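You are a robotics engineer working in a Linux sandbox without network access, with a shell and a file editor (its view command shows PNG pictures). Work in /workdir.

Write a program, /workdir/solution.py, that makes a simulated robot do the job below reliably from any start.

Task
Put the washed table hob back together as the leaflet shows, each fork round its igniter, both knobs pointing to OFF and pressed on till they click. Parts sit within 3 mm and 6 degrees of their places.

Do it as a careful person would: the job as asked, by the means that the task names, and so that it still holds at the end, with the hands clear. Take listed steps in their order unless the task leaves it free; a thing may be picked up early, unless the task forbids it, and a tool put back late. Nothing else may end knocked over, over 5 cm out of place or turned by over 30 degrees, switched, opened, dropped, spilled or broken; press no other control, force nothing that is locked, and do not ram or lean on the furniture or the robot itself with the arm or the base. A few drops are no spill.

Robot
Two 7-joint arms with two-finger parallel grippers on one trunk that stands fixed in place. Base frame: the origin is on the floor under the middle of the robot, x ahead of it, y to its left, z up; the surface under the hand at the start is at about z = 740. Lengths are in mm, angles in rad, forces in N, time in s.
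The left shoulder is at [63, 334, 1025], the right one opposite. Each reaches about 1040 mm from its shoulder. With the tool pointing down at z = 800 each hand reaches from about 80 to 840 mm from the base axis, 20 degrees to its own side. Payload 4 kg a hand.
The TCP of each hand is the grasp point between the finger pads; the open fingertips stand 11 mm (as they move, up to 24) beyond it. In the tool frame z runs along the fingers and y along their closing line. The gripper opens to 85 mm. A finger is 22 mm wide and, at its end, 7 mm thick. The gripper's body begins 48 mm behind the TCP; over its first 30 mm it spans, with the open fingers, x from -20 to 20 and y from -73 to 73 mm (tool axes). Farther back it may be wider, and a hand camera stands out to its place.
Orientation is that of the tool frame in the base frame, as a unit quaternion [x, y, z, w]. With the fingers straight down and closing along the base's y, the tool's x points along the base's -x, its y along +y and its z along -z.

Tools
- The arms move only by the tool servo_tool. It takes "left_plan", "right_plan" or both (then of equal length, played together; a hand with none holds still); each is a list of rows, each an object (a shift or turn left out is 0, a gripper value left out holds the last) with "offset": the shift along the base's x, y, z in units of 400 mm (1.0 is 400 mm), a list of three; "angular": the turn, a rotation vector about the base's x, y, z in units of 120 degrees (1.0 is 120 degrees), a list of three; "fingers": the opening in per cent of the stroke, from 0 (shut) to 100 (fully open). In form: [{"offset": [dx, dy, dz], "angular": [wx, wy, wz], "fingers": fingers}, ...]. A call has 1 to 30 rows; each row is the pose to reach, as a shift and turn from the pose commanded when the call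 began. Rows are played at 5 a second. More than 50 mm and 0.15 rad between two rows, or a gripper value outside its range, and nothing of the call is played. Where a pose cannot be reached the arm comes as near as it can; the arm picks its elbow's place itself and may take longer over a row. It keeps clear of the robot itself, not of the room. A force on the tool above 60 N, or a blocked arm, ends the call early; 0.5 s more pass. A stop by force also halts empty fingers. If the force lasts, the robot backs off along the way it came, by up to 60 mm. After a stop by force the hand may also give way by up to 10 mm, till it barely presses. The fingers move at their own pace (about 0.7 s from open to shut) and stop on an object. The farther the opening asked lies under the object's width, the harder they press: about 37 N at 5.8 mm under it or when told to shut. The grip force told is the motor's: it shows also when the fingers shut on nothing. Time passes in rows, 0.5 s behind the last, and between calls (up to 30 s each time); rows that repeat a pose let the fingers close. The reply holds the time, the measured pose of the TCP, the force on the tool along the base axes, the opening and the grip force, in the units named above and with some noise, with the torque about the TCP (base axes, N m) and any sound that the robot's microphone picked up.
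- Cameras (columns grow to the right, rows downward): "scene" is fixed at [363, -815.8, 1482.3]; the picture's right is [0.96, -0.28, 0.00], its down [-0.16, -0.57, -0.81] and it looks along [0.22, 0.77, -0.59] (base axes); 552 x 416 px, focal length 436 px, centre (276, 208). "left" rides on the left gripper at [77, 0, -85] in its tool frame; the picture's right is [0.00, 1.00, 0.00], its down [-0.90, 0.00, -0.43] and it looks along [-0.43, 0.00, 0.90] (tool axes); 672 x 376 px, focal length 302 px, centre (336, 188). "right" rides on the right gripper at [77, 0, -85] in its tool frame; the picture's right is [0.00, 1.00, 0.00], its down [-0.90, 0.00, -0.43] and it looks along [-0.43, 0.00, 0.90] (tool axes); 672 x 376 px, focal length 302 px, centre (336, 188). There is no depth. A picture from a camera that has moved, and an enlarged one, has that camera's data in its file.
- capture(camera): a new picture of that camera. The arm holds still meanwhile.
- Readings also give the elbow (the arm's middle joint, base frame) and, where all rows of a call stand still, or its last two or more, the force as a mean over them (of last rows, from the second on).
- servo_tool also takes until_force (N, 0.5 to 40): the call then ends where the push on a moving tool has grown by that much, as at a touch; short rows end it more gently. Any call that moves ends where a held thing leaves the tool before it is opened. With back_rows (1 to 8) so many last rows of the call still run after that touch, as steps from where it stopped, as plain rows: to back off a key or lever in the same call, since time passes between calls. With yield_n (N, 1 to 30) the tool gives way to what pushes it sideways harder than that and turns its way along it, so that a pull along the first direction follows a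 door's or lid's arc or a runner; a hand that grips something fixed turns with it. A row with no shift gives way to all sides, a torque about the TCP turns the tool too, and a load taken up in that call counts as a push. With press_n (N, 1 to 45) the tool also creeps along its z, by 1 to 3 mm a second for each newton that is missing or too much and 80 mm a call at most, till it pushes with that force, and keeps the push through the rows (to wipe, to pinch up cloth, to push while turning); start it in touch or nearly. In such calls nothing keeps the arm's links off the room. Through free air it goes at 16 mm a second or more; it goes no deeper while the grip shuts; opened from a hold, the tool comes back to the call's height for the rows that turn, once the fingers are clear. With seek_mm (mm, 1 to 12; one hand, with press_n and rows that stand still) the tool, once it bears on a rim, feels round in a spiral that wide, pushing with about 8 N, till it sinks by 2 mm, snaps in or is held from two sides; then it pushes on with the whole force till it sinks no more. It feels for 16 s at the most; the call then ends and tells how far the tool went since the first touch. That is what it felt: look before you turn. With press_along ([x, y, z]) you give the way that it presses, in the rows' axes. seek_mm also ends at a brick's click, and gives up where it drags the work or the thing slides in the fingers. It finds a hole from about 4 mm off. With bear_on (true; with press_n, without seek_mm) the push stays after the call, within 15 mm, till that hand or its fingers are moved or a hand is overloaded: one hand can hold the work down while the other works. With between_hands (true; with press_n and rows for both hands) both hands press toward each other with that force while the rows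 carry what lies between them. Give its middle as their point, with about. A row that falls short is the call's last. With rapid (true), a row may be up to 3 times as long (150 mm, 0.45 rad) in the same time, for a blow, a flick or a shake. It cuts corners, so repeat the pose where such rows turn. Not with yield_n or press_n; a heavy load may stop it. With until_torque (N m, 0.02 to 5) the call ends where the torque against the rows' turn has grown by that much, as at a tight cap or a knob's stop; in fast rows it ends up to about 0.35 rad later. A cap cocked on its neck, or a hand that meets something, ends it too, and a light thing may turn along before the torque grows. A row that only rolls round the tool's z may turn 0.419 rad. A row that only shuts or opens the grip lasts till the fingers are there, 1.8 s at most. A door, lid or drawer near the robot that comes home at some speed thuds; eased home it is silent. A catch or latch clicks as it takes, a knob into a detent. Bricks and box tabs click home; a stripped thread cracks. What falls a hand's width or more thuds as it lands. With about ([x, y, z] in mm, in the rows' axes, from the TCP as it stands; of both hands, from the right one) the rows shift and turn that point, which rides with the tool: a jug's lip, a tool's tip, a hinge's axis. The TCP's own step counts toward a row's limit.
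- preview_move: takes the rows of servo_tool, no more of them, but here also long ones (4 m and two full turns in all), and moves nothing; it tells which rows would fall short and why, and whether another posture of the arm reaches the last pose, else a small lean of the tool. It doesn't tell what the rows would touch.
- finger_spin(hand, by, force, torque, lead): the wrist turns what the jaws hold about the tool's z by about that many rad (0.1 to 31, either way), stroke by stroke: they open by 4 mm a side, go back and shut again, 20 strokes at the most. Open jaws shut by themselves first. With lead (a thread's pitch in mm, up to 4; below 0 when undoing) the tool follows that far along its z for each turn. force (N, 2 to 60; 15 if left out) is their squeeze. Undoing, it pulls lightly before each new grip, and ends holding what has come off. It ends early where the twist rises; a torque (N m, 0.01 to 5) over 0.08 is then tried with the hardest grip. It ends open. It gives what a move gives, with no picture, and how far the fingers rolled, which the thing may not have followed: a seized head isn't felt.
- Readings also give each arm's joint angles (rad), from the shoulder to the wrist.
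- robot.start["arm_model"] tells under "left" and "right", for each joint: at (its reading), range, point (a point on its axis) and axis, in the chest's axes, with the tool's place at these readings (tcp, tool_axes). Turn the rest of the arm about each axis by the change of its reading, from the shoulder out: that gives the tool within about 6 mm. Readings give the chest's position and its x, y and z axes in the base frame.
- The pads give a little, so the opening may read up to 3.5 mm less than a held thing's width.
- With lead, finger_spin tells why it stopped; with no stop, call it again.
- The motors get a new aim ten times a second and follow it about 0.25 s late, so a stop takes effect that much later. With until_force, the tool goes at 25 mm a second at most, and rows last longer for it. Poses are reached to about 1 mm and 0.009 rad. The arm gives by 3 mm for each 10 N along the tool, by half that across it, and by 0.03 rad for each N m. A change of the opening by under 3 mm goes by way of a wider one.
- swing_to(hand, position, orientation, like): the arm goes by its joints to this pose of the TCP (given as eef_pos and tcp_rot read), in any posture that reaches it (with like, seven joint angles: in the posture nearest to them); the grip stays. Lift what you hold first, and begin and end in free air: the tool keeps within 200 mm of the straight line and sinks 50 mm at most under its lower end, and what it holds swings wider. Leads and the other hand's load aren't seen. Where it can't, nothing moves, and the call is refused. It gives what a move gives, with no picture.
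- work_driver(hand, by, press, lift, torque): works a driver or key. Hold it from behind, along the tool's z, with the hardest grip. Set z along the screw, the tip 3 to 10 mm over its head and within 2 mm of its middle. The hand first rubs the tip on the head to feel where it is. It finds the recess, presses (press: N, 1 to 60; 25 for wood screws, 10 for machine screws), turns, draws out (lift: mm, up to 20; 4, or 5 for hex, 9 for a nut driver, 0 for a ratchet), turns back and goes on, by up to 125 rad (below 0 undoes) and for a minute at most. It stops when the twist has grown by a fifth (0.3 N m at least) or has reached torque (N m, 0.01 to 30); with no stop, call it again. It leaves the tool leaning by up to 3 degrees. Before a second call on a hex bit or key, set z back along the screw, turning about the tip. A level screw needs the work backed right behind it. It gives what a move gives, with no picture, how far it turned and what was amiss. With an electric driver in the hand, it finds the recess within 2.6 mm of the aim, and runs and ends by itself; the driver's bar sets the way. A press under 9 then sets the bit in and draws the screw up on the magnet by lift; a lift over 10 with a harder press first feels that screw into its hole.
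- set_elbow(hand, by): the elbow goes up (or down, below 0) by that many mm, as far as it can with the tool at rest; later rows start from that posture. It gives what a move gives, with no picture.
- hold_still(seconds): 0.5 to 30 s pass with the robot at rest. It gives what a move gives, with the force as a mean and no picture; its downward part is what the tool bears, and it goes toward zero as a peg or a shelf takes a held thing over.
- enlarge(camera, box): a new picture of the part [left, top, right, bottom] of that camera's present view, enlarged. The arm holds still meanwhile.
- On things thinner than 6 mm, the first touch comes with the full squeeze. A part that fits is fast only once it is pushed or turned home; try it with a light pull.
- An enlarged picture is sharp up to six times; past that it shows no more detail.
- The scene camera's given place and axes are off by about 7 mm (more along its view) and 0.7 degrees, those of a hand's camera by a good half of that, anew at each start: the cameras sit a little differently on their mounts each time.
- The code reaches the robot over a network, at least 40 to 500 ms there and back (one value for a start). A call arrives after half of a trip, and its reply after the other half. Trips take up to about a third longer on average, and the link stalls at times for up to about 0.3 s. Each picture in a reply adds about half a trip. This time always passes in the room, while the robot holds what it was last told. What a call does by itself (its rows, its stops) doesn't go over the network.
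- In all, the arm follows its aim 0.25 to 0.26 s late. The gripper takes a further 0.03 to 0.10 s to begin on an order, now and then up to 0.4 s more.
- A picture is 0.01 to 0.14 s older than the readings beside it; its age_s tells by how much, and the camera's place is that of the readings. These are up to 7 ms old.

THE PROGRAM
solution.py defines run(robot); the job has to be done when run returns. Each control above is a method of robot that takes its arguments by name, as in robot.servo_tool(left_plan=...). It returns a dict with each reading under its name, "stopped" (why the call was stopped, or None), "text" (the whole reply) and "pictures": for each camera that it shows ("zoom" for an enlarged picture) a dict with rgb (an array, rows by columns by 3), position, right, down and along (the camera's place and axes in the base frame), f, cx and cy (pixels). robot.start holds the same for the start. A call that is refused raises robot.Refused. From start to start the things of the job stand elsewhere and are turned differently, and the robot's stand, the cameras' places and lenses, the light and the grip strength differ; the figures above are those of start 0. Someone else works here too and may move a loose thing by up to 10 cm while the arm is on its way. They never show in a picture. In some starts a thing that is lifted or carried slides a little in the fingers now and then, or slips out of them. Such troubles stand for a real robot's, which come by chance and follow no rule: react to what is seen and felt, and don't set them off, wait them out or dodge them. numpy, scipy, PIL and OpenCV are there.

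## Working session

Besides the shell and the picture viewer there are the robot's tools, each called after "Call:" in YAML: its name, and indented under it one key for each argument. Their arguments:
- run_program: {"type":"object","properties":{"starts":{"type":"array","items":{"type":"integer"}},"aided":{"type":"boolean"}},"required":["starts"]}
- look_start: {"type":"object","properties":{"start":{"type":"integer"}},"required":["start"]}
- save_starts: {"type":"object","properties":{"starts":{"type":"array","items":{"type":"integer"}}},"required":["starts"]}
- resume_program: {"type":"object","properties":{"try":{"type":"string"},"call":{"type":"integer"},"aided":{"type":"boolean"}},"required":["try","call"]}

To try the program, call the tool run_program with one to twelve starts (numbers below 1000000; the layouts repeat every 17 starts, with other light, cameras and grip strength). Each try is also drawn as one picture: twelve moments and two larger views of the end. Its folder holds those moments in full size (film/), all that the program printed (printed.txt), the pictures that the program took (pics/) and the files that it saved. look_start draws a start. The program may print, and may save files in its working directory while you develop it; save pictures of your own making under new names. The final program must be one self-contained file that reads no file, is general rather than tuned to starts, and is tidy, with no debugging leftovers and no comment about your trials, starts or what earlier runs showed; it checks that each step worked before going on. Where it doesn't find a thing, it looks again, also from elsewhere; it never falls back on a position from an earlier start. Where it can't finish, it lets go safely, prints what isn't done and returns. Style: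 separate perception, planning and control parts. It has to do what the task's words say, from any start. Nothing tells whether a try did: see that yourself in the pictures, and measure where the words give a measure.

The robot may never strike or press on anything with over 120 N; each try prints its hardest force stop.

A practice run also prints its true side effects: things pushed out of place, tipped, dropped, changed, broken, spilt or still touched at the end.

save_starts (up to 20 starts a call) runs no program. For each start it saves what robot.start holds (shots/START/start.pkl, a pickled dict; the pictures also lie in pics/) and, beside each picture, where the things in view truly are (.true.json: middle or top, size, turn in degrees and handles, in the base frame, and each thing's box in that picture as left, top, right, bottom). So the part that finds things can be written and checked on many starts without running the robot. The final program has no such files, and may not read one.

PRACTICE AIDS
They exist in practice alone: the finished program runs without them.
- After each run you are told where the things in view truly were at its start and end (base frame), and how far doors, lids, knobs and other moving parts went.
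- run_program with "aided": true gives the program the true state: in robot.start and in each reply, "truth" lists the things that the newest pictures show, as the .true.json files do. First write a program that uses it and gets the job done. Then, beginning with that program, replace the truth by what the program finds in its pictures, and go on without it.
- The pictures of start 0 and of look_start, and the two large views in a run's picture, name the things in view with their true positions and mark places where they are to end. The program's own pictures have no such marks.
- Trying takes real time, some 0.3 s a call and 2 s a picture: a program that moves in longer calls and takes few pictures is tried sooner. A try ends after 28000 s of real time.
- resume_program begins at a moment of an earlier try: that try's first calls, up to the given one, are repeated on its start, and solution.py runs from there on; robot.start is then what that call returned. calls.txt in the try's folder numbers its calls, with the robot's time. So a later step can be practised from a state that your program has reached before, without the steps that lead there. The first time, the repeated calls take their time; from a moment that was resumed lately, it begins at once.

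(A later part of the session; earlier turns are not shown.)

```bash
cd /workdir && cat src/d_planning.py src/e_control.py
```

```text
# ======================================================================================
# Planning: which arm takes a part in which grip, and the way through the air
# ======================================================================================

SHOULDERS = {'left': np.array([60.0, 330.0, 1025.0]), 'right': np.array([60.0, -330.0, 1025.0])}
UPPER_ARM, FOREARM, WRIST_TO_TCP = 421.0, 314.0, 309.5

# By how much the fingers are wider than the part on their way to it, and away from it.
TAKING_ROOM = {'pan': 8, 'head': 18, 'ring': 18, 'cover': 18, 'support': 22, 'knob': 18}
LEAVING_ROOM = {'pan': 5, 'head': 12, 'ring': 12, 'cover': 12, 'support': 14, 'knob': 12}
DETOUR_COST = 8.0           # of setting a part down on the way and taking it anew


def hand_pose(position, yaw=0.0, lean=0.0, roll=0.0):
    """The tool pointing down, with its camera toward `yaw` and its fingertips leaning that way by `lean`."""
    turn = Rotation.from_euler('ZYX', [yaw, -lean, roll], degrees=True)
    return pose(position, rotation=turn.as_matrix() * (1, -1, -1))


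def bearing(side, position):
    offset = np.asarray(position) - SHOULDERS[side]
    return np.degrees(np.arctan2(offset[..., 1], offset[..., 0]))


def excess(value, limit, scale):
    return (np.maximum(value - limit, 0) / scale) ** 2


def posture_cost(side, tools, rise=50.0):
    """How awkward these tool poses, and those up to `rise` above them, are for the arm. Infinite out of reach."""
    fingers = tools[:, :3, 2]
    wrist = tools[:, :3, 3] - WRIST_TO_TCP * fingers - SHOULDERS[side]
    near, far = np.linalg.norm(wrist, axis=1), np.linalg.norm(wrist + (0, 0, rise), axis=1)
    outward = wrist * (1, 1, 0) / np.linalg.norm(wrist[:, :2], axis=1, keepdims=True)
    sideways = np.cross((0, 0, 1), outward)
    opening = np.arccos(np.clip((UPPER_ARM ** 2 + near ** 2 - FOREARM ** 2) / (2 * UPPER_ARM * near), -1, 1))
    elevation = (np.arcsin(wrist[:, 2] / near) + opening)[:, None]
    forearm = (wrist - UPPER_ARM * (np.cos(elevation) * outward + np.sin(elevation) * (0, 0, 1))) / FOREARM
    hinge = np.cross(forearm, fingers)
    bend = np.degrees(np.arcsin(np.clip((hinge * sideways).sum(1), -1, 1)))
    last_joint = np.degrees(np.abs(np.arctan2((hinge * tools[:, :3, 0]).sum(1), -(hinge * tools[:, :3, 1]).sum(1))))
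    yaw = np.degrees(np.arctan2(tools[:, 1, 0], tools[:, 0, 0]))
    twist = np.maximum(last_joint, np.abs(wrap(yaw - bearing(side, tools[:, :3, 3]))))
    fold = np.degrees(np.arccos(np.clip((forearm * fingers).sum(1), -1, 1)))
    aside = wrist[:, 1] * np.sign(SHOULDERS[side][1])
    cost = (twist / 200) ** 2
    for value, easy, scale, limit in ((far, 695, 15, 727), (-near, -300, 25, -255), (-bend, -18, 10, -3), (fold, 105, 6, 117),
                                      (twist, 120, 25, 166), (aside, 330, 40, 430), (-aside, 480, 60, 630)):
        cost += np.where(value < limit, excess(value, easy, scale), np.inf)
    return cost


def hand_points(width):
    """Points on the underside of the fingers, the gripper's body and the camera, in the tool frame."""
    tip = fingertip_reach(width)
    points = [(x, side * (width / 2 + y), tip - up) for x in np.linspace(-11, 11, 5) for side in (-1, 1)
              for y, up in ((0, 0), (7, 0), (12, 15), (15, 30), (23, 40), (30, 48))]
    for x_span, y, z in (((-20, 20), 73, -48), ((-20, 20), 73, -78), ((-58, -35), 30, -73), ((62, 95), 18, -68)):
        points += itertools.product(np.linspace(*x_span, 4), np.linspace(-y, y, int(y / 5.5) + 1), [z])
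    return np.array(points)


def underside_points(shape):
    """Points that fill the underside of a part, in its own frame."""
    radius = max(shape.radius, 40 if shape.kind == 'head' else 0)
    return np.vstack([circle(r, 0)[::3, :3] for r in np.linspace(radius, 5, int(radius / 15) + 1)])


def clearances(thing, points):
    """For each solid of a thing: how far beside it the points are, and how far above its top."""
    for kind, frame, size in thing.shape.solids:
        x, y, z = np.moveaxis(transform(inverse(thing.place @ frame), points), -1, 0)
        spans = [(np.hypot(x, y), *size[:2])] if kind == 'tube' else [(x, *size[:2]), (y, *size[2:4])]
        yield np.sqrt(sum((value - np.clip(value, low, high)) ** 2 for value, low, high in spans)), z - size[-1]


def placed_points(tools, points):
    return np.einsum('nij,mj->nmi', tools[:, :3, :3], points) + tools[:, None, :3, 3]


def crowding_cost(tools, width, things):
    """How close the hand comes to the things when it is lowered to these poses. Infinite where it touches one."""
    points, cost = placed_points(tools, hand_points(width)), np.zeros(len(tools))
    for thing in things:
        if np.linalg.norm(tools[:, :2, 3] - thing.place[:2, 3], axis=1).min() < thing.shape.radius + 130:
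            room = np.min([np.hypot(beside, np.maximum(above, 0)).min(1) for beside, above in clearances(thing, points)], axis=0)
            cost += np.where(room < 1.5, np.inf, excess(-room, -14, 6))
    return cost


def lift_needed(tools, points, things, margin):
    """How far each tool pose has to rise for the points on it to pass over the table and the things."""
    points = placed_points(tools, points)
    lift = TABLE_Z + margin - points[..., 2].min(1)
    for thing in things:
        for beside, above in clearances(thing, points):
            lift = np.maximum(lift, np.where(beside < margin, margin - above, -np.inf).max(1))
    return np.maximum(lift, 0)


@dataclass(eq=False)
class Grip:
    taking: np.ndarray      # the tool's pose in the part's frame as the fingers shut
    holding: np.ndarray     # and once the part hangs in them
    width: float            # the opening on the part
    cost: float


def rim_grip(side):
    """A pinch on a pan's sloping rim, with one fingertip set on the table. The pan swings till the pads lie flat."""
    def stance(tip, roll):
        return hand_pose(tip, -90 * side, 0, -roll * side) @ pose((0, 0, -fingertip_reach(0)))

    return Grip(stance((72, 0, 3), 22), stance((71.5, 0, 5.5), 36.5), 4.2, 0.0)


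def grips(shape):
    """The ways to hold a part. The fingertips always stay above its underside."""
    def grip(point, yaw, width, lean, cost=0.0):
        pads = np.add(point, (0, 0, 4 + 11 * np.sin(np.radians(abs(lean)))))
        tool = hand_pose(pads, yaw, lean) @ pose((0, 0, 4 - fingertip_reach(width)))
        return Grip(tool, tool, width, cost + (lean / 14) ** 2 * (2 if lean < 0 else 1))

    leans = (0, 5, 10, 15, 20)
    if shape is PAN:
        return [rim_grip(side) for side in (-1, 1)]
    if shape is SUPPORT:
        return [grip((48, 0, 42), 180, 6.6, lean) for lean in (*leans, 25, 30)]
    if shape is KNOB:
        return [grip((0, 0, 14.5), yaw, 11.9, lean) for yaw in (0, 180) for lean in (-20, -10, *leans, 25, 30)]
    if shape.kind == 'head':
        return [grip((0, 0, 6), yaw + skew, 2 * shape.radius, lean, (skew / 40) ** 2)
                for yaw in (0, 180) for skew in (0, -15, 15, -30, 30) for lean in (-10, *leans)]
    return [grip((0, 0, 2 if shape.kind == 'ring' else 4), 0, 2 * shape.radius, lean) for lean in leans]


def drawn_back(shape, stance, width):
    """A tool pose in the part's frame, drawn back between the fingers till they are just above the part."""
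    way = np.array([0, 0, 1]) - stance[2, 1] * stance[:3, 1]
    depth = shape.height + 8 - transform(stance, (0, 0, fingertip_reach(width)))[2]
    return pose(way * depth / way[2]) @ stance


def stance_costs(side, shape, place, stances, opening, things):
    """The part's equivalent turns at a place, and the cost of each stance of the tool at each of them."""
    turns = np.array([place @ pose(yaw=yaw) for yaw in np.arange(0, 360, shape.period or 15)])
    tools = np.concatenate([turns @ stance for stance in stances])
    cost = posture_cost(side, tools)
    usable, on_hob = np.isfinite(cost), place[2, 3] > TABLE_Z + HOB_TOP - 4
    if usable.any():
        beside = [thing for thing in things if not (on_hob and thing.shape is HOB)]
        cost[usable] += crowding_cost(tools[usable], opening, beside)
    return turns, cost.reshape(len(stances), -1)


def differences(tools, other):
    """How unlike another one each tool pose is, roughly in mm."""
    return (np.linalg.norm(tools[..., :3, 3] - other[:3, 3], axis=-1)
            + 40 * np.linalg.norm(tools[..., :3, :3] - other[:3, :3], axis=(-2, -1)))


@dataclass(eq=False)
class Transfer:
    side: str
    grip: Grip
    opening: float          # of the fingers on their way to the part
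    start: np.ndarray       # the part's pose where it is taken, turned so that the grip applies
    end: np.ndarray         # and where it is set down
    cost: float

    @property
    def grasp(self):
        return self.start @ self.grip.taking


def free_spots(shape, things):
    """Some spots on the table, apart from each other, with room for the part and the fingers."""
    spots = np.mgrid[340:620:20, -260:640:20, TABLE_Z:TABLE_Z + 1].reshape(3, -1).T
    room = np.min([beside for thing in things for beside, _ in clearances(thing, spots)], axis=0) - shape.radius
    room = np.minimum(room, spots[:, 0] - 270 - shape.radius)
    chosen = []
    for index in np.argsort(np.abs(spots[:, 1]) / 20 - np.minimum(room, 45)):
        if room[index] > 12 and all(np.linalg.norm(spots[index] - spot) > 90 for spot in chosen):
            chosen.append(spots[index])
    yaws = np.arange(0, shape.period, 45) if shape.period > 45 else [0]
    return [pose(spot, yaw) for spot in chosen[:10] for yaw in yaws]


def spot_for(side, shape, stance, opening, things, near):
    """The best pose on the table for a part that the tool holds in this stance, or None."""
    best, least = None, np.inf
    for spot in free_spots(shape, things):
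        turns, costs = stance_costs(side, shape, spot, [stance], opening, things)
        if costs.min() + apart(spot, near) / 150 < least:
            best, least = turns[costs.argmin()], costs.min() + apart(spot, near) / 150
    return best


class Planner:
    def __init__(self):
        self.failed = []    # transfers that went wrong; others are tried first

    def taking_costs(self, side, shape, start, opening, things, hovering):
        """The part's equivalent turns where it lies, and the cost of taking it in each grip at each of them."""
        turns, costs = stance_costs(side, shape, start, [grip.taking for grip in grips(shape)], opening, things)
        if shape is PAN:
            raised = pose((0, 0, 25)) @ start
            costs += stance_costs(side, shape, raised, [grip.holding for grip in grips(shape)], opening, things)[1]
        tools = np.array([turns @ grip.taking for grip in grips(shape)])
        for failed in self.failed:
            costs += 3 * (failed.side == side) * (differences(tools, failed.grasp) < 25)
        if hovering:
            costs += np.minimum(differences(tools, hovering.grasp) / 15, 1.5) if hovering.side == side else 1.5
        return turns, costs

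    def direct(self, shape, start, end, things, hovering=None):
        """The best transfer in one grip, or None. `hovering` is a transfer for which an arm already waits."""
        choices, transfers = grips(shape), []
        leaving = choices[0].width + LEAVING_ROOM[shape.kind]
        for opening in choices[0].width + np.array([TAKING_ROOM[shape.kind], 7]):
            for side in SHOULDERS:
                ends, setting = stance_costs(side, shape, end, [grip.holding for grip in choices], leaving, things)
                starts, taking = self.taking_costs(side, shape, start, opening, things, hovering)
                transfers += [Transfer(side, grip, opening, starts[first.argmin()], ends[last.argmin()],
                                       first.min() + last.min() + grip.cost)
                              for grip, first, last in zip(choices, taking, setting)]
            best = min(transfers, key=lambda transfer: transfer.cost)
            if np.isfinite(best.cost):
                return best
        return None

    def route(self, shape, start, end, things, hovering=None):
        """The next transfer toward the end: straight there, or first to a spot from which it goes better.

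        Gives the transfer, or None, and whether it is the last one.
        """
        best = self.direct(shape, start, end, things, hovering)
        total, last = best.cost if best else np.inf, True
        for spot in free_spots(shape, things) if total > DETOUR_COST else ():
            second = self.direct(shape, spot, end, things)
            if second and second.cost + DETOUR_COST < total:
                first = self.direct(shape, start, spot, things, hovering)
                if first and first.cost + second.cost + DETOUR_COST < total:
                    best, total, last = first, first.cost + second.cost + DETOUR_COST, False
        return best, last


def polar(side, tool, twist_near=0.0):
    """A tool pose as bearing and distance from the shoulder, height, yaw against that bearing, lean and roll."""
    yaw, pitch, roll = Rotation.from_matrix(tool[:3, :3] * (1, -1, -1)).as_euler('ZYX', degrees=True)
    azimuth = bearing(side, tool[:3, 3])
    distance = np.linalg.norm((tool[:3, 3] - SHOULDERS[side])[:2])
    return np.array([azimuth, distance, tool[2, 3], twist_near + wrap(yaw - azimuth - twist_near), -pitch, roll])


def from_polar(side, azimuth, distance, z, twist, lean, roll):
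    return hand_pose(SHOULDERS[side] * (1, 1, 0) + distance * direction(azimuth) + (0, 0, z), azimuth + twist, lean, roll)


def air_path(side, start, twist, goal, points, things, floor, step):
    """Tool poses, one for each row, that lead over the things to the goal. `points` stay above `floor` on the way."""
    course = np.linspace(polar(side, start, twist), polar(side, goal), 41)
    tools = np.array([from_polar(side, *stop) for stop in course])
    from_ends = np.minimum(*(np.linalg.norm(tools[:, :2, 3] - end[:2, 3], axis=1) for end in (start, goal)))
    lift = np.maximum(lift_needed(tools, points, things, 12), floor - placed_points(tools, points)[..., 2].min(1) - excess(-from_ends, -40, 4))
    lift = ndimage.maximum_filter1d(lift + np.minimum(from_ends / 4, 10) * (lift > 0), 3)
    heights = course[:, 2] + lift
    heights = np.minimum(np.maximum.accumulate(heights), np.maximum.accumulate(heights[::-1])[::-1])
    course = np.vstack([course[0], np.c_[course[:, :2], heights, course[:, 3:]], course[-1]])
    tools = np.array([from_polar(side, *stop) for stop in course])
    turns = Rotation.from_matrix(tools[1:, :3, :3] @ tools[:-1, :3, :3].transpose(0, 2, 1)).magnitude()
    shifts = np.linalg.norm(np.diff(tools[:, :3, 3], axis=0) * (1, 1, 1.6), axis=1)
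    effort = np.r_[0, np.cumsum(np.maximum(shifts / step, turns / 0.135) + 1e-6)]
    marks = np.cumsum(np.r_[0.5, np.ones(int(effort[-1])), 0.5])
    stops = np.array([np.interp(marks / marks[-1] * effort[-1], effort, column) for column in course.T]).T
    return [from_polar(side, *stop) for stop in stops]


# ======================================================================================
# Control: an arm with its gripper and camera, and the handling of one part
# ======================================================================================

class Trouble(Exception):
    """A step did not go as it should."""


class Arm:
    def __init__(self, robot, side):
        self.robot, self.side = robot, side
        self.clicked = False            # whether a click was heard since this was last reset
        self.parked = False
        self.read(robot.start)
        self.aim = self.tool            # the commanded pose, from which the rows of a call count
        self.offsets = []               # of the camera's stated place against the hand's
        self.correction = np.eye(4)
        self.views = [self.view(robot.start['pictures'][side])]
        self.table = table_colour(self.views[0])

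    def listen(self, reply):
        self.clicked |= any(sound in str(reply.get('heard')) for sound in ('snap', 'click'))
        return reply

    def read(self, reply):
        turn = Rotation.from_quat(reply[self.side + '_tcp_rot'])
        self.tool = pose(reply[self.side + '_eef_pos'], rotation=turn.as_matrix())
        self.width = reply[self.side + '_grip_width']
        last_joint = np.degrees(reply[self.side + '_joint angles'][6])
        self.twist = -last_joint if self.side == 'left' else last_joint

    def view(self, picture):
        tool = camera_pose(picture) @ inverse(CAMERA_MOUNT)
        self.offsets.append((tool - self.tool)[:3, 3])
        return View(picture, pose(-np.median(self.offsets, axis=0)) @ tool, self.width, self.correction)

    def look(self):
        return self.view(self.listen(self.robot.capture(camera=self.side))['pictures'][self.side])

    def call(self, tools, width=None, **options):
        """Plays these tool poses, one to a row. Gives the reason if the call was stopped."""
        motions = [motion(self.aim, tool) for tool in tools]
        rows = [{'offset': (step[:3] / 400).tolist(), 'angular': (step[3:] / 120).tolist()} for step in motions]
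        if width is not None:
            rows[0]['fingers'] = float(np.clip(width / 0.85, 0, 100))
        self.parked = False
        try:
            reply = self.listen(self.robot.servo_tool(**{self.side + '_plan': rows}, **options))
        except self.robot.Refused as refusal:
            raise Trouble(f'a move was refused ({refusal})')
        self.read(reply)
        stopped = reply['stopped']
        if not stopped:
            self.aim = self.tool if 'press_n' in options else tools[-1]
        elif "row's line" in stopped:
            way = motions[-1][:3]
            self.aim = pose(way * (way @ (self.tool - tools[-1])[:3, 3]) / (way @ way + 1e-9)) @ tools[-1]
        else:
            self.aim = self.tool
        return stopped

    def play(self, tools, width=None):
        """Plays any number of poses through free air, and comes to rest at the last."""
        goal = tools[-1]
        tools = [*tools, goal]
        while tools:
            rows = list(itertools.takewhile(lambda tool: gap(self.aim, tool)[1] < 165, tools[:30]))
            stopped = self.call(rows, width)
            if stopped:
                raise Trouble(stopped)
            tools = tools[len(rows):]
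        for _ in range(2):
            if np.all(gap(self.tool, goal) < (2.5, 1.2)):
                return
            self.aim = self.tool
            self.call((straight(self.aim, goal, 30) + [goal])[:30])
        if np.any(gap(self.tool, goal) > (4, 2)):
            self.aim = self.tool
            raise Trouble('the arm does not reach its pose')

    def move(self, *goals, step=30.0, width=None):
        """Goes straight through these poses."""
        legs = zip((self.aim, *goals), goals)
        self.play([tool for start, goal in legs for tool in straight(start, goal, step)], width)

    def drop_to(self, goal):
        """Goes level till it is over a pose, and then down to it."""
        self.move(pose((0, 0, max(self.aim[2, 3] - goal[2, 3], 0))) @ goal, goal)

    def rise(self, height, step=25.0):
        self.move(pose((0, 0, height)) @ self.aim, step=step)

    def travel(self, goal, things, load=None, width=None):
        """Goes to a pose over all things. `load` are points on a held part, in the tool frame."""
        points = np.vstack([hand_points(self.width), hand_points(width or self.width) if load is None else load])
        step = 46 if load is None else 36
        self.play(air_path(self.side, self.aim, self.twist, goal, points, things, TABLE_Z + 72, step), width)

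    def feel(self, goal, force, step):
        """Goes slowly toward a pose and stops at a touch."""
        step = max(step, gap(self.aim, goal)[0] / 28)
        stopped = self.call(straight(self.aim, goal, step) + [goal], until_force=force)
        if stopped and 'force' not in stopped:
            raise Trouble(stopped)

    def seek(self, force):
        """Feels round for the hole that the held part has just missed, and pushes it in."""
        self.call([self.aim] * 3, press_n=force, seek_mm=4, press_along=[0, 0, -1])


class Hold:
    """An arm's hold on one part, from gripping it to letting it go. `things` are all the others."""

    def __init__(self, arm, shape, grip, things):
        self.arm, self.shape, self.grip, self.things = arm, shape, grip, things
        self.held = inverse(grip.holding)       # the part's pose in the tool frame
        self.leaving = grip.width + LEAVING_ROOM[shape.kind]
        self.lifted = False

    @property
    def place(self):
        return self.arm.tool @ self.held

    def check_grip(self):
        if self.arm.width < 1 or abs(self.arm.width - self.grip.width) > 3.5:
            raise Trouble(f'the fingers are {self.arm.width:.1f} mm apart instead of {self.grip.width:.1f}')

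    def take(self, place):
        """Grips the part at this place and lifts it a little."""
        arm, grip = self.arm, self.grip
        arm.drop_to(place @ drawn_back(self.shape, grip.taking, grip.width))
        arm.feel(place @ grip.taking, 3.5, 3)
        if (arm.tool - place @ grip.taking)[2, 3] > 3.5:
            raise Trouble('the fingers met something on the way down')
        arm.call([arm.aim] * 2, 0)
        self.check_grip()
        self.lifted = True
        arm.move(pose((0, 0, 25)) @ place @ grip.holding, step=10)
        self.check_grip()

    def carry(self, end):
        """Carries the part to where the camera sees both it and the place where it is to end."""
        goal = end @ inverse(self.held)
        hover = pose((0 if self.shape in (PAN, SUPPORT) else -28) * direction(heading(goal))) @ goal
        load = transform(self.held, underside_points(self.shape))
        lift = lift_needed(np.array([goal, hover]), np.vstack([load, hand_points(self.arm.width)]), self.things, 12)
        self.arm.travel(pose((0, 0, max(*lift, 26))) @ hover, self.things, load)
        self.check_grip()

    def watch(self):
        """Takes a picture, and notes from it how the part lies in the fingers."""
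        view = self.arm.look()
        fit = fit_held(view, self.shape, view.tool @ self.held)
        if quality(fit) < 0.55:
            raise Trouble('it cannot be made out in the fingers')
        self.held = inverse(view.tool) @ fit.place
        return view

    def lower(self, end, push, slack=1.5):
        """Lowers the part onto a place till it bears there. Gives how far short of it that was."""
        arm, goal = self.arm, end @ inverse(self.held)
        if not np.isfinite(posture_cost(arm.side, goal[None], 15)[0]):
            raise Trouble('it has slid too far in the fingers')
        if arm.tool[2, 3] < goal[2, 3] + 15:
            arm.rise(max(goal[2, 3] + 16 - arm.aim[2, 3], 5))
        arm.drop_to(pose((0, 0, 16)) @ goal)
        arm.feel(pose((0, 0, -slack - 0.3 * push)) @ goal, push, 2)
        self.check_grip()
        return (arm.tool - goal)[2, 3]

    def let_go(self):
        """Eases off, opens, and draws the fingers away from the part."""
        arm, stance = self.arm, self.grip.holding
        opening = max(arm.width, self.grip.width - 1) + LEAVING_ROOM[self.shape.kind]
        arm.call([pose((0, 0, max((arm.tool - arm.aim)[2, 3], 0) + 1)) @ arm.aim] * 2, opening)
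        clear = arm.aim @ inverse(stance) @ drawn_back(self.shape, stance, self.grip.width)
        arm.move(clear, pose((0, 0, 32)) @ clear, step=20)

    def put_aside(self):
        """Gets rid of the part after a trouble: onto a free spot of the table, or else onto what is beneath it."""
        if not self.lifted or self.arm.width < 1:
            return
        try:
            for stance in (inverse(self.held), self.grip.holding):
                spot = spot_for(self.arm.side, self.shape, stance, self.leaving, self.things, self.place)
                if spot is not None:
                    self.held = inverse(stance)
                    self.arm.rise(25)
                    self.carry(spot)
                    self.lower(spot, 4, slack=8)
                    return
        except Trouble as trouble:
            print(f'{self.shape.name}: {trouble}')
        if self.arm.width >= 1:
            self.arm.feel(pose((0, 0, TABLE_Z - 5 - self.place[2, 3])) @ self.arm.aim, 4, 3)
```

```bash
cd /workdir && cat src/f_job.py dev_tail.py
```

```text
# ======================================================================================
# The job: keeping track of the things, and the steps of the leaflet
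# ======================================================================================

# Views of the whole table: the arm, the camera's place, and the tool's lean. The first four are always taken.
OVERVIEWS = [('left', (560, 380, 1160), 0), ('left', (620, 380, 1160), 28),
             ('right', (560, -180, 1160), 0), ('right', (620, -180, 1160), 28),
             ('left', (620, 130, 1160), 28), ('left', (560, 100, 1130), 0),
             ('left', (620, 540, 1130), 20), ('right', (620, -50, 1130), 28)]
# Views of one spot: how far the camera is short of it and to its side, its height, and the tool's turn and lean.
NEAR_LOOKS = [(0, 0, 1080, 0, 25), (-100, 0, 1070, 0, 0), (100, 0, 1070, 0, 38), (-100, 0, 1070, 90, 0),
              (-100, 0, 1070, -90, 0)]
CALIBRATION_LOOKS = [(120, 0, 1040, 0, 35), (210, 80, 1010, 100, 0), (210, -80, 1010, -100, 0), (200, 0, 960, 0, 10)]


def camera_at(eye, yaw, lean):
    """The tool pose that brings the hand camera to a point."""
    return hand_pose(eye, yaw, lean) @ pose(-CAMERA_MOUNT[:3, 3])


class Workplace:
    """The two arms, and what they have seen of the hob and the parts."""

    def __init__(self, robot, shapes):
        self.arms = {side: Arm(robot, side) for side in SHOULDERS}
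        self.parts = [Thing(shape) for shape in shapes]
        self.hob = []

    def things(self, but=None):
        return [thing for thing in self.hob + self.parts if thing.place is not None and thing is not but]

    def use(self, side):
        """Gives an arm, with the other one out of its way."""
        for arm in self.arms.values():
            if arm.side != side:
                self.park(arm)
        return self.arms[side]

    def park(self, arm):
        if not arm.parked:
            outward = np.sign(SHOULDERS[arm.side][1])
            self.go(arm, hand_pose((350, 480 * outward, 990), 25 * outward))
            arm.parked = True

    def go(self, arm, goal):
        """Takes an empty hand to a pose that need not be met exactly."""
        try:
            arm.travel(goal, self.things(), width=85)
        except Trouble as trouble:
            print(f'{arm.side} arm: {trouble}')

    def look_from(self, side, tool):
        self.go(self.use(side), tool)
        return self.arms[side].look()

    def loose_sightings(self, arm, view):
        """The parts on the table in a view, without the pictures of them on the leaflet behind the hob."""
        def on_table(place):
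            x, y, _ = transform(inverse(hob), place[:3, 3])
            return not (-150 < x < 95 and abs(y) < 200) and not (abs(y) < 250 and place[0, 3] > hob[0, 3] + 170)

        hob, fixed = self.hob[0].place, [thing for thing in self.things() if thing.fixed]
        return [fit for fit in find_parts(view, arm.table, fixed) if on_table(fit.place)]

    def assign(self, sightings):
        """Gives each part whose place is not known the best spot that no other part claims."""
        for part in self.parts:
            if part.place is None:
                part.place = best_spot([fit for fit in sightings if fit.shape is part.shape and all(
                    apart(fit.place, other.place) > 25 for other in self.things() if not other.fixed)])

    def survey(self):
        """Finds the hob and the parts, and how each camera sits on its mount."""
        for number, (side, eye, lean) in enumerate(OVERVIEWS):
            if number < 4 or not self.hob:
                self.arms[side].views.append(self.look_from(side, camera_at(eye, 0, lean)))
                found = find_hob(self.arms[side].views[-1])
                self.hob = self.hob or ([] if found is None else hob_things(found))
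        if not self.hob:
            raise Trouble('the hob was not found')
        self.assign([fit for arm in self.arms.values() for view in arm.views for fit in self.loose_sightings(arm, view)])
        for side in ('right', 'left'):
            self.calibrate(self.arms[side])
        for part in self.parts:
            if part.place is None:
                self.search(part)

    def calibrate(self, arm):
        x, y, _ = self.hob[0].place[:3, 3]
        y = y + 100 if arm.side == 'left' else min(y - 100, 0)
        for shift in (0, -50, 50):
            yaw = bearing(arm.side, (x - 120, y + shift, 0))
            for back, aside, z, turn, lean in CALIBRATION_LOOKS:
                arm.views.append(self.look_from(arm.side, camera_at((x - back, y + shift + aside, z), yaw + turn, lean)))
            correction = calibrate(arm.views, self.things())
            if correction is not None:
                arm.correction, arm.views = correction, []
                return
        raise Trouble(f'the {arm.side} camera could not be calibrated')

    def near_looks(self, point):
        """Arms and tool poses that give good views of a point; those of the arm that is not parked first."""
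        looks = []
        for side in sorted(SHOULDERS, key=lambda side: self.arms[side].parked):
            for back, aside, z, turn, lean in NEAR_LOOKS:
                yaw = bearing(side, point) + turn
                tool = camera_at(np.r_[point[:2], z] - back * direction(yaw) + aside * direction(yaw + 90), yaw, lean)
                if posture_cost(side, tool[None], 0)[0] < 8:
                    looks.append((side, tool))
        return looks

    def search(self, part, near=None):
        """Looks for a part round the place where it was last, on and off the table; then over the whole table."""
        part.place, views = None, {}
        looks = [] if near is None else self.near_looks(near[:3, 3])[:4]
        for number, (side, tool) in enumerate(looks + [(side, camera_at(eye, 0, lean)) for side, eye, lean in OVERVIEWS]):
            view = self.look_from(side, tool)
            self.assign(self.loose_sightings(self.arms[side], view))
            views = dict([*views.items(), (view, self.arms[side].table)][-2:])
            if part.place is None and 0 < number < len(looks):
                fit = find_fallen(views, part.shape, near[:3, 3], self.things())
                part.place = fit and settled(fit.place)
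            if part.place is not None:
                return
        raise Trouble(f'the {part.shape.name} was not found')


@dataclass
class Step:
    """A step of the leaflet, done once for each burner."""
    shapes: dict            # the part's shape for each size of burner
    bases: tuple            # the kinds of things that it is centred on; it rests on or against the last
    height: float           # of its underside above the table when seated
    turn: float             # its heading against the hob's; None where that is free
    play: float             # how far from the middle of its bases it may sit
    push: float             # the force at which setting it down ends


LEAFLET = [Step(dict.fromkeys(BURNER_AT, PAN), ('burner',), 50, None, 2.4, 4),
           Step(HEADS, ('burner',), 57, 180, 1.8, 4),
           Step(RINGS, ('burner', 'head'), 76, None, 1.8, 4),
           Step(COVERS, ('burner', 'ring'), 81, None, 2.0, 4),
           Step(dict.fromkeys(BURNER_AT, SUPPORT), ('burner', 'pan'), 50, 45, 2.0, 5),
           Step(dict.fromkeys(BURNER_AT, KNOB), ('spindle',), 52, 0, 1.8, 16)]


def misfits(shape, place, seat, step):
    """How far a part is off its seat sideways, in height, at its rim and in heading, as shares of what may be."""
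    turn = 0 if step.turn is None else wrap(heading(place) - heading(seat), shape.period)
    rim = np.radians(tilt(place)) * shape.radius
    return np.abs([apart(place, seat) / step.play, (place - seat)[2, 3] / 3, rim / 2.2, turn / 4])


class Assembly:
    def __init__(self, robot):
        self.site = Workplace(robot, [shape for step in LEAFLET for shape in step.shapes.values()])
        self.planner = Planner()
        self.seated = {}    # (kind, size) -> the thing that is in its place on the hob

    def seat_pose(self, step, size):
        middle = np.mean([self.seated[kind, size].place[:2, 3] for kind in step.bases], axis=0)
        return pose(np.r_[middle, TABLE_Z + step.height], heading(self.site.hob[0].place) + (step.turn or 0))

    def confirm(self, arm, part):
        """Tells whether a picture shows the part about where it is thought to be, and notes its exact place."""
        view, others = arm.look(), [thing for thing in self.site.things(part) if thing.fixed]
        on_table = part.place[2, 3] < TABLE_Z + 0.5
        fit = locate(view, part.shape, part.place, 12 if on_table else 5, others, freedom=LYING if on_table else PROPPED)
        if quality(fit) > 0.72 and fit.cover > 0.4 and looks_like(view, part.shape, fit.place, arm.table):
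            part.place = fit.place
            return True
        return False

    def approach(self, part, seat):
        """Brings a hand over the part and confirms its place from there.

        Gives the transfer, and whether it ends at the seat.
        """
        hovering = None
        for _ in range(5):
            transfer, last = self.planner.route(part.shape, part.place, seat, self.site.things(part), hovering)
            if transfer is None:
                raise Trouble('no grip takes it to its place')
            arm = self.site.use(transfer.side)
            if hovering and hovering.side == transfer.side and differences(transfer.grasp, hovering.grasp) < 30:
                return transfer, last
            over = pose((0, 0, part.shape.height + 38)) @ transfer.grasp
            try:
                arm.travel(over, self.site.things(), width=transfer.opening)
            except Trouble:
                self.planner.failed.append(transfer)
                raise
            hovering = transfer if self.confirm(arm, part) else None
            if not hovering:
                self.site.search(part, part.place)
        raise Trouble('its place could not be confirmed')

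    def sight_base(self, view, step, size, part):
        """Measures anew the thing that the part is to rest on."""
        base = self.seated[step.bases[-1], size]
        fit = locate(view, base.shape, base.place, 3, [*self.site.things(base), part], turned=False)
        if quality(fit) > 0.65 and fit.cover > 0.25:
            base.place = pose((fit.place - base.place)[:3, 3] / 2) @ base.place

    def seat(self, hold, end, step, size):
        """Lowers the held part into its place, and corrects it till a picture shows it there."""
        arm, shape = hold.arm, hold.shape
        arm.clicked, planned = False, end @ hold.grip.holding
        for lowered in range(5):
            view = hold.watch()
            if not lowered:
                self.sight_base(view, step, size, Thing(shape, hold.place))
            seat = self.seat_pose(step, size)
            if lowered and misfits(shape, hold.place, seat, step).max() < 1 and (arm.clicked or shape is not KNOB):
                return
            if lowered < 4:
                arm.clicked = False
                short = hold.lower(pose(seat[:3, 3], heading(planned @ hold.held if step.turn is None else end)), step.push)
                if shape is KNOB and not arm.clicked:
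                    arm.seek(22)
                elif lowered and short > 2.5 and shape is not PAN:
                    arm.seek(8)
        raise Trouble('it does not go into its place')

    def inspect(self, arm, part, step, size):
        """Tells from a picture whether the part, now free of the fingers, sits in its place."""
        view, seat, others = arm.look(), self.seat_pose(step, size), self.site.things(part)
        level = locate(view, part.shape, pose(np.r_[part.place[:2, 3], seat[2, 3]], heading(part.place)), 6, others,
                       turned=part.shape is not SUPPORT)
        free = refine([view], part.shape, level.place, LOOSE, others)
        off = np.r_[misfits(part.shape, level.place, seat, step)[[0, 3]], misfits(part.shape, free.place, seat, step)[1:3]]
        sits = quality(level) > 0.6 and off.max() < 1
        if sits:
            part.place = level.place
        return sits

    def bring(self, part, step, size):
        """One go at moving the part: to its seat, or to a spot on the way. Tells whether it is seated."""
        transfer, last = self.approach(part, self.seat_pose(step, size))
        hold = Hold(self.site.arms[transfer.side], part.shape, transfer.grip, self.site.things(part))
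        part.place, troubled = None, False
        try:
            hold.take(transfer.start)
            hold.carry(transfer.end)
            if last:
                self.seat(hold, transfer.end, step, size)
            else:
                hold.watch()
                hold.lower(transfer.end, 4, slack=4)
        except Trouble as trouble:
            print(f'{part.shape.name}: {trouble}')
            self.planner.failed.append(transfer)
            troubled = True
            hold.put_aside()
        finally:
            part.place = hold.place
            hold.let_go()
        if not troubled and not last:
            part.place = settled(part.place)
            return False
        if not troubled and self.inspect(hold.arm, part, step, size):
            return True
        self.site.search(part, part.place)
        return (part.shape is not KNOB or (hold.arm.clicked and not troubled)) and self.lies_seated(part, step, size)

    def lies_seated(self, part, step, size):
        return misfits(part.shape, part.place, self.seat_pose(step, size), step).max() < 1

    def choose(self, step, sizes):
        """The part and the burner to do next in a step: those of the easiest pairing."""
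        def effort(part, size):
            seat = self.seat_pose(step, size)
            transfer = self.planner.direct(part.shape, part.place, seat, self.site.things(part))
            return (transfer.cost if transfer else 30) + apart(part.place, seat) / 200

        loose = [part for part in self.site.parts if not part.fixed and part.shape in step.shapes.values()]
        pairings = [list(zip(parts, sizes)) for parts in itertools.permutations(loose, len(sizes))
                    if all(part.shape is step.shapes[size] for part, size in zip(parts, sizes))]
        return min(pairings, key=lambda pairs: sum(effort(*pair) for pair in pairs))[0]

    def fit(self, part, step, size):
        """Seats one part, in as many goes as it takes."""
        for _ in range(8):
            try:
                if part.place is None:
                    self.site.search(part)
                if self.bring(part, step, size):
                    part.fixed, self.seated[part.shape.kind, size] = True, part
                    return
            except Trouble as trouble:
                print(f'{part.shape.name}: {trouble}')
                if part.place is None:
                    break
        raise Trouble(f'the {part.shape.name} could not be seated')

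    def assemble(self):
        self.site.survey()
        self.seated = dict(zip(itertools.product(('burner', 'spindle'), BURNER_AT), self.site.hob[1:]))
        for step in LEAFLET:
            sizes = list(BURNER_AT)
            while sizes:
                part, size = self.choose(step, sizes)
                self.fit(part, step, size)
                sizes.remove(size)


def run(robot):
    assembly = Assembly(robot)
    try:
        assembly.assemble()
    except Trouble as trouble:
        print(f'Stopped: {trouble}.')
    for arm in assembly.site.arms.values():
        assembly.site.park(arm)
    undone = [part.shape.name for part in assembly.site.parts if not part.fixed]
    print('Not done: ' + ', '.join(undone) if undone else 'The hob is put together.')


# ---------------- development only
import pickle as _pk, time as _tm, traceback as _tb
_LOG = []
_TXT = []
_print = print
def _dp(*a): _TXT.append(' '.join(str(x) for x in a))
def print(*a): _dp('!!', *a); _print('#%d' % _R[0].n, *a)
class _Rec:
    def __init__(s, r): s._r = r; s.start = r.start; s.Refused = r.Refused; s.n = 0; s.t = 0; s.last = dict(r.start)
    def __getattr__(s, name):
        f = getattr(s._r, name)
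        def g(**kw):
            r = f(**kw); s.n += 1; s.t = r.get('clock', s.t); s.last.update(r)
            rec = {k: v for k, v in r.items() if k not in ('pictures', 'text')}
            if 'pictures' in r and r['pictures']:
                rec['pictures'] = {c: dict(p, rgb=cv2.imencode('.png', p['rgb'])[1]) for c, p in r['pictures'].items()}
            _LOG.append(('call', s.n, name, kw, rec))
            opts = {k: v for k, v in kw.items() if not k.endswith('_plan')}
            if (r.get('heard') or (r['stopped'] and 'until_force' not in opts) or 'press_n' in opts):
                _dp('     call', s.n, opts, 'stopped:', str(r['stopped'])[:160], 'heard:', r.get('heard'))
            return r
        return g
def _pp(p):
    return 'None' if p is None else '(%.1f %.1f %.1f h%.1f t%.1f)' % (*p[:3, 3], heading(p), tilt(p))
_R = [None]; _depth = [0]; _show = [False]; _ctx = ['']
def _wrapf(name):
    f = globals()[name]
    def g(view, shape, place, *a, **k):
        _depth[0] += 1
        try: r = f(view, shape, place, *a, **k)
        finally: _depth[0] -= 1
        if _depth[0] == 0 and _show[0]:
            if name == 'refine': view = view[0]
            d = (r.place - place)[:3, 3]; ax = view.tool[:3, :3] if name == 'fit_held' else np.eye(3)
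            rv = Rotation.from_matrix(r.place[:3, :3] @ place[:3, :3].T).as_rotvec(degrees=True)
            _dp('   #%d %-10s %-8s %-17s q%.2f c%.2f d[%.1f %.1f %.1f] r[%.1f %.1f %.1f] %s' % (_R[0].n, _ctx[0], name, shape.name, quality(r), r.cover, *(d @ ax), *(rv @ ax), _pp(r.place)))
            oth = k.get('others', a[1] if name != 'fit_held' and len(a) > 1 else ())
            _LOG.append(('fit', _R[0].n, name, shape.name, place, r.place, r.score, view.tool, view.width, inverse(view.stated) @ view.camera, [(o.shape.name, o.place) for o in oth], _ctx[0], r.cover))
        return r
    globals()[name] = g
for _n in ('locate', 'fit_held', 'refine'): _wrapf(_n)
def _quiet(obj, name):
    f = getattr(obj, name)
    def g(*a, **k):
        old = _show[0]; _show[0] = False
        try: return f(*a, **k)
        finally: _show[0] = old
    setattr(obj, name, g)
_quiet(Workplace, 'survey'); _quiet(Workplace, 'search')
def _after(obj, name, fn=None):
    f = getattr(obj, name)
    def g(*a, **k):
        old = _ctx[0]; _ctx[0] = name
        try: r = f(*a, **k)
        finally: _ctx[0] = old
        if fn: fn(r, *a, **k)
        return r
    setattr(obj, name, g)
def _tr(r, job, part, seat):
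    t, last = r; a = polar(t.side, t.grasp); b = polar(t.side, t.end @ t.grip.holding)
    _dp('%.0fs %s %s last=%s cost %.1f lean %.0f from az%.0f d%.0f tw%.0f to az%.0f d%.0f tw%.0f' % (_R[0].t, part.shape.name, t.side, last, t.cost, a[4], a[0], a[1], a[3], b[0], b[1], b[3]))
def _F(arm): return _R[0].last[arm.side + '_force']
_after(Assembly, 'approach', _tr)
for _n in ('confirm', 'sight_base'): _after(Assembly, _n)
_after(Hold, 'watch')
_after(Hold, 'take', lambda r, h, p: _dp('   #%d took w%.1f F%s' % (_R[0].n, h.arm.width, _F(h.arm))))
_after(Hold, 'lower', lambda r, h, end, *a, **k: _dp('   #%d lower short %.1f off %s F%s' % (_R[0].n, r, (h.place - end)[:2, 3].round(1), _F(h.arm))))
_after(Assembly, 'inspect', lambda r, job, arm, part, step, size: (_dp if r else print)('   => inspect', part.shape.name, r))
_after(Workplace, 'search', lambda r, job, part, *a: print('   search', part.shape.name, _pp(part.place)))
_after(Workplace, 'calibrate', lambda r, job, arm: _dp('%.0fs calib' % _R[0].t, arm.side, arm.correction[:3, 3].round(1), Rotation.from_matrix(arm.correction[:3, :3]).as_rotvec(degrees=True).round(2), _pp(job.hob[0].place)))
_mis = misfits
def misfits(shape, place, seat, step):
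    r = _mis(shape, place, seat, step); _dp('      misfit', _ctx[0], r.round(2)); _LOG.append(('mis', _R[0].n, shape.name, _ctx[0], r, place, seat)); return r
_run = run
def run(robot):
    _LOG.clear(); _TXT.clear(); _R[0] = _Rec(robot); _show[0] = True; t0 = _tm.time()
    _LOG.append(('start', {k: v for k, v in robot.start.items() if k != 'pictures'}, {c: dict(p, rgb=cv2.imencode('.png', p['rgb'])[1]) for c, p in robot.start['pictures'].items()}))
    try: _run(_R[0])
    except Exception: print(_tb.format_exc())
    finally:
        _pk.dump(_LOG, open('log.pkl', 'wb')); print('robot %.0fs real %.0fs' % (_R[0].t, _tm.time() - t0))
        open('dev.txt', 'w').write('\n'.join(_TXT) + '\n')
```

```bash
cd /workdir && sh build.sh dev && cat fh.py ds.py lg.py t10.py tp.py sf.py tr.py; ls; ls runs 2>/dev/null | tail -30
```

```text
from ds import *
import sys,time,collections
np.set_printoptions(suppress=True,precision=1,linewidth=200)
E=collections.defaultdict(list); nominal={}; prev=None
for d in samples(sys.argv[2:],sys.argv[1].split(',') if sys.argv[1]!='all' else None,['watch','confirm']):
    if d['ctx']=='confirm': prev=None; continue
    v,s=d['view'],d['shape']; first=prev is None
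    if first: prev=inverse(v.tool)@d['exp']
    t0=time.time(); f=fit_held(v,s,v.tool@prev); firm=fit_held(v,s,v.tool@prev,False); dt=time.time()-t0
    mid=np.array([(40-s.radius)/2 if s.kind=='head' else 0,0,s.height/2])
    err=(transform(f.place,mid)-d['t']['centre']); e0=transform(v.tool@prev,mid)-d['t']['centre']
    ye=wrap(heading(f.place)-heading(d['true']),s.period) if s.period>45 else 0
    h=direction(heading(v.tool)+180); R=np.array([h,np.cross((0,0,1),h),(0,0,1)])
    row=np.r_[R@err,tilt(f.place)-d['tilt'],ye,quality(f),f.cover]; E[s.name].append(row)
    if np.abs(err).max()>1.6 or abs(row[3])>2 or abs(ye)>2.5 or f.score!=firm.score:
        print(d['run'],d['n'],s.name,'first' if first else '','slipped' if f.score!=firm.score else 'firm','err',row[:5],'q %.2f/%.2f'%(quality(f),quality(firm)),'exp err',R@e0,'true tilt',d['tilt'])
    prev=inverse(v.tool)@f.place
for k,r in E.items(): r=np.array(r); print('%-18s n%3d med'%(k,len(r)),np.median(r[:,:5],0),'mad',1.48*np.median(abs(r-np.median(r,0)),0)[:5],'q',np.percentile(r[:,5],[0,10,50]).round(2).tolist(),'c %.2f'%r[:,6].min())
"""dataset of (run, n, ctx, shape, view, true pose, tilt, others, fit entry) from aided logs"""
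from lg import *
from tv import tplace,SH
import os
SH.update({s.name:s for s in [*BURNERS.values(),SPINDLE]})
SEATZ={'pan':790,'head':797,'ring':816,'cover':821,'support':790,'knob':792}
def samples(runs,names=None,ctxs=None,kinds=('locate','fit_held')):
    for run in runs:
        for path in sorted(glob.glob('runs/%s*/log.pkl'%run)):
            L=pickle.load(open(path,'rb')); C={e[1]:e for e in L if e[0]=='call'}
            for f in L:
                if f[0]!='fit' or f[2] not in kinds or len(f)<12: continue
                if names and not any(n in f[3] for n in names): continue
                if ctxs and f[11] not in ctxs: continue
                r=C[f[1]][4]; T=[t for t in r.get('truth') or [] if t['name']==f[3]]
                if not T or not r.get('pictures'): continue
                t=min(T,key=lambda t:np.linalg.norm(np.array(t['centre'])-f[4][:3,3])); s,p=tplace(t)
                if apart(p,f[4])>30: continue
                if t['tilt']>0: p[2,3]=t['centre'][2]-s.height/2
                c,pc=next(iter(r['pictures'].items()))
                v=View(dict(pc,rgb=cv2.imdecode(pc['rgb'],-1)),f[7],f[8],f[9])
                yield dict(run=path.split('/')[1],n=f[1],ctx=f[11],shape=s,view=v,true=p,tilt=t['tilt'],others=[Thing(SH[a],b) for a,b in f[10]],exp=f[4],fit=f[5],score=f[6],side=c,t=t)
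import pickle,glob,cv2,numpy as np
from sol import *
def load(run):
    return pickle.load(open(sorted(glob.glob('runs/%s*/log.pkl'%run),key=len)[0],'rb'))
def calls(L): return [e for e in L if e[0]=='call']
def pic(L,n):
    e=[e for e in L if e[0]=='call' and e[1]==n][0]; c,p=next(iter(e[4]['pictures'].items()))
    return dict(p,rgb=cv2.imdecode(p['rgb'],-1))
def fits(L,n=None): return [e for e in L if e[0]=='fit' and (n is None or e[1]==n)]
def view(L,n,old=False):
    f=fits(L,n)[0]; return View(pic(L,n),f[7],f[8],f[9])
def toolof(r,side): return pose(r[side+'_eef_pos'],rotation=Rotation.from_quat(r[side+'_tcp_rot']).as_matrix())
from tv import *
import time
C=pickle.load(open('data/cal.pkl','rb'))
for st in (1,2,5,8,10,16):
    D,T=pickle.load(open(f'runs/016_start{st}/survey.pkl','rb'))
    truth=[tplace(t) for t in T if t['name'] in SH]; hobT=[p for s,p in truth if s is HOB][0]
    V=[mk(d[2],d[3]) for d in D]; t=time.time(); S=[]; hs=[]
    tab={h:table_colour(V[i]) for h,i in (('left',2),('right',8))}
    for i in (0,1,2,3,8,9):
        h=find_hob(V[i]); hs.append('-' if h is None else '%.0f/%.0f'%(apart(h,hobT),wrap(heading(h)-heading(hobT))))
        if h is not None: hob=h
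    line=''
    for i in (0,1,2,3,8,9):
        F=find_parts(V[i],tab[D[i][0]],others=hob_things(hob)); S+=F
        for f in F:
            s,p=min(truth,key=lambda a:apart(a[1],f.place))
            if s is not f.shape or apart(p,f.place)>20: print('   FALSE',i,f.shape.name,s.name,f.place[:2,3].round(),round(quality(f),2))
    cnt=[sum(f.shape is s and apart(p,f.place)<20 for f in S) for s,p in truth if s is not HOB]
    print(st,hs,np.array(cnt),'t %.1f'%(time.time()-t))
    for h in ('left','right'):
        things=hob_things(hob)+[Thing(s,max([f for f in S if f.shape is s and apart(p,f.place)<20],key=lambda f:f.score*f.cover).place) for s,p in truth if s is not HOB]
        t=time.time(); c=calibrate([v for v,d in zip(V,D) if d[0]==h],things); c0=C[st,h][0]
        e=inverse(c0)@c
        print('  ',h,e[:3,3].round(2),Rotation.from_matrix(e[:3,:3]).as_rotvec(degrees=True).round(2),(things[0].place-hobT)[:2,3].round(1),round(wrap(heading(things[0].place)-heading(hobT)),2),'t %.1f'%(time.time()-t))
from tv import *
import json,glob,time,sys
def layout(i):
    T={}
    for f in glob.glob(f'shots/{i}/pics/*.true.json'):
        for t in json.load(open(f))['things']:
            if t['name'] in SH: T[t['name'],tuple(t['centre'])]=t
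    L=[tplace(t) for t in T.values()]
    hob=[p for s,p in L if s is HOB][0]
    return hob,[Thing(s,p) for s,p in L if s is not HOB]
SEAT={'pan':(50,0),'head':(57,180),'ring':(76,0),'cover':(81,0),'support':(50,45),'knob':(52,0)}
if __name__=='__main__':
  for i in range(17):
    hob,parts=layout(i); things=hob_things(hob)+parts; P=Planner(); t0=time.time(); out=f'{i:2d} n={len(parts)} '
    for kind,(z,turn) in SEAT.items():
        for size in ('large','small'):
            at=hob@(SPINDLE_AT if kind=='knob' else BURNER_AT)[size]; seat=pose(np.r_[at[:2,3],740+z],heading(hob)+turn)
            c=[t for t in parts if not t.fixed and t.shape.kind==kind and (size in t.shape.name or kind in('pan','support','knob'))]
            if not c: out+=' ?'; continue
            t=min(c,key=lambda t:apart(t.place,seat)) if kind=='knob' else max(c,key=lambda t:t.place[1,3]*np.sign(seat[1,3]-hob[1,3]))
            oth=[o for o in things if o is not t]
            tr,last=P.route(t.shape,t.place,seat,oth)
            if tr is None: out+=' |NONE'
            else:
                a=pose((0,0,25))@tr.start@tr.grip.holding; b=pose((0,0,26))@tr.end@tr.grip.holding
                pts=np.vstack([hand_points(tr.grip.width),transform(inverse(tr.grip.holding),underside_points(t.shape))])
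                path=np.array(air_path(tr.side,a,polar(tr.side,a)[3],b,pts,oth,812,36)); m=posture_cost(tr.side,path,0).max()
                out+=' |%s%s%s%4.1f%s'%('' if last else '*',tr.side[0],'%4.0f>%4.0f'%(polar(tr.side,a)[3],polar(tr.side,b)[3]) if kind=='pan' else '',tr.cost,'!%.0f'%m if m>4 else '')
            t.place=seat; t.fixed=True
    print(out,' %.1fs'%(time.time()-t0))
from lg import *
from tv import draw,SH
import mont,sys
SH.update({s.name:s for s in [*BURNERS.values(),SPINDLE]})
ims=[]
for a in sys.argv[2:]:
    run,n,*o=a.split(':'); L=load(run); n=int(n); v=view(L,n); F=[f for f in fits(L,n) if f[2]!='refine']
    ims.append(draw(v,[(SH[f[3]],f[4 if 'e' in o else 5]) for f in F] if 'n' not in o else [],3 if 'w' not in o else 2,crop=25 if 'w' not in o else None,mask='w' in o))
mont.mont(ims,'v/a.png',int(sys.argv[1]),True,(640,520))
from lg import *
import sys
from tv import tplace
np.set_printoptions(suppress=True)
L=load(sys.argv[1]); lo,hi=int(sys.argv[2]),int(sys.argv[3]); key=sys.argv[4]; last=dict(L[0][1]); side='left'
for e in calls(L):
    _,n,name,kw,r=e; last.update(r)
    if 'left_plan' in kw: side='left'
    if 'right_plan' in kw: side='right'
    if lo<=n<=hi:
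        t=toolof(last,side); T=sorted([x for x in r.get('truth') or [] if key in x['name']],key=lambda x:np.linalg.norm(np.array(x['centre'])-t[:3,3]))[:1]
        print(n,name[:3],side[0],t[:3,3].round(1),'yaw %.0f'%heading(t),'w',last[side+'_grip_width'],'F',last[side+'_force'],[(tplace(x)[1][:3,3].round(1),x['yaw'],x['tilt'],x['foot_top_z'][1]) for x in T],{k:v for k,v in kw.items() if 'plan' not in k and k!='camera'},(r['stopped'] or '')[:70].replace('stopped in row','R'),r.get('heard') or '')
base.py
build.sh
cal.py
data
dev_tail.py
dims.py
ds.py
er.py
er2.py
ev.py
fe.py
fh.py
geo.py
geo2.py
geo3.py
geo4.py
head.py
kin.py
lg.py
mont.py
mt.py
mt2.py
pics
prof.py
runs
sf.py
shots
sl.py
sol.py
solution.py
src
src_old
start0
sv.py
t1.py
t10.py
t11.py
t12.py
t2.py
t3.py
t4.py
t5.py
t6.py
t7.py
t8.py
t9.py
tp.py
tr.py
tune.py
tv.py
v
x1.py
x2.py
zv.py
008_start6
009_start1
010_start3
010_start6
011_start6
012_start6
013_start1
014_start1
015_start6
016_start1
016_start10
016_start16
016_start2
016_start5
016_start8
017_start6
018_start0
018_start1
018_start12
018_start3
019_start1
019_start12
020_start1
020_start12
020_start3
020_start6
021_start1
021_start12
022_start1
022_start12
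```

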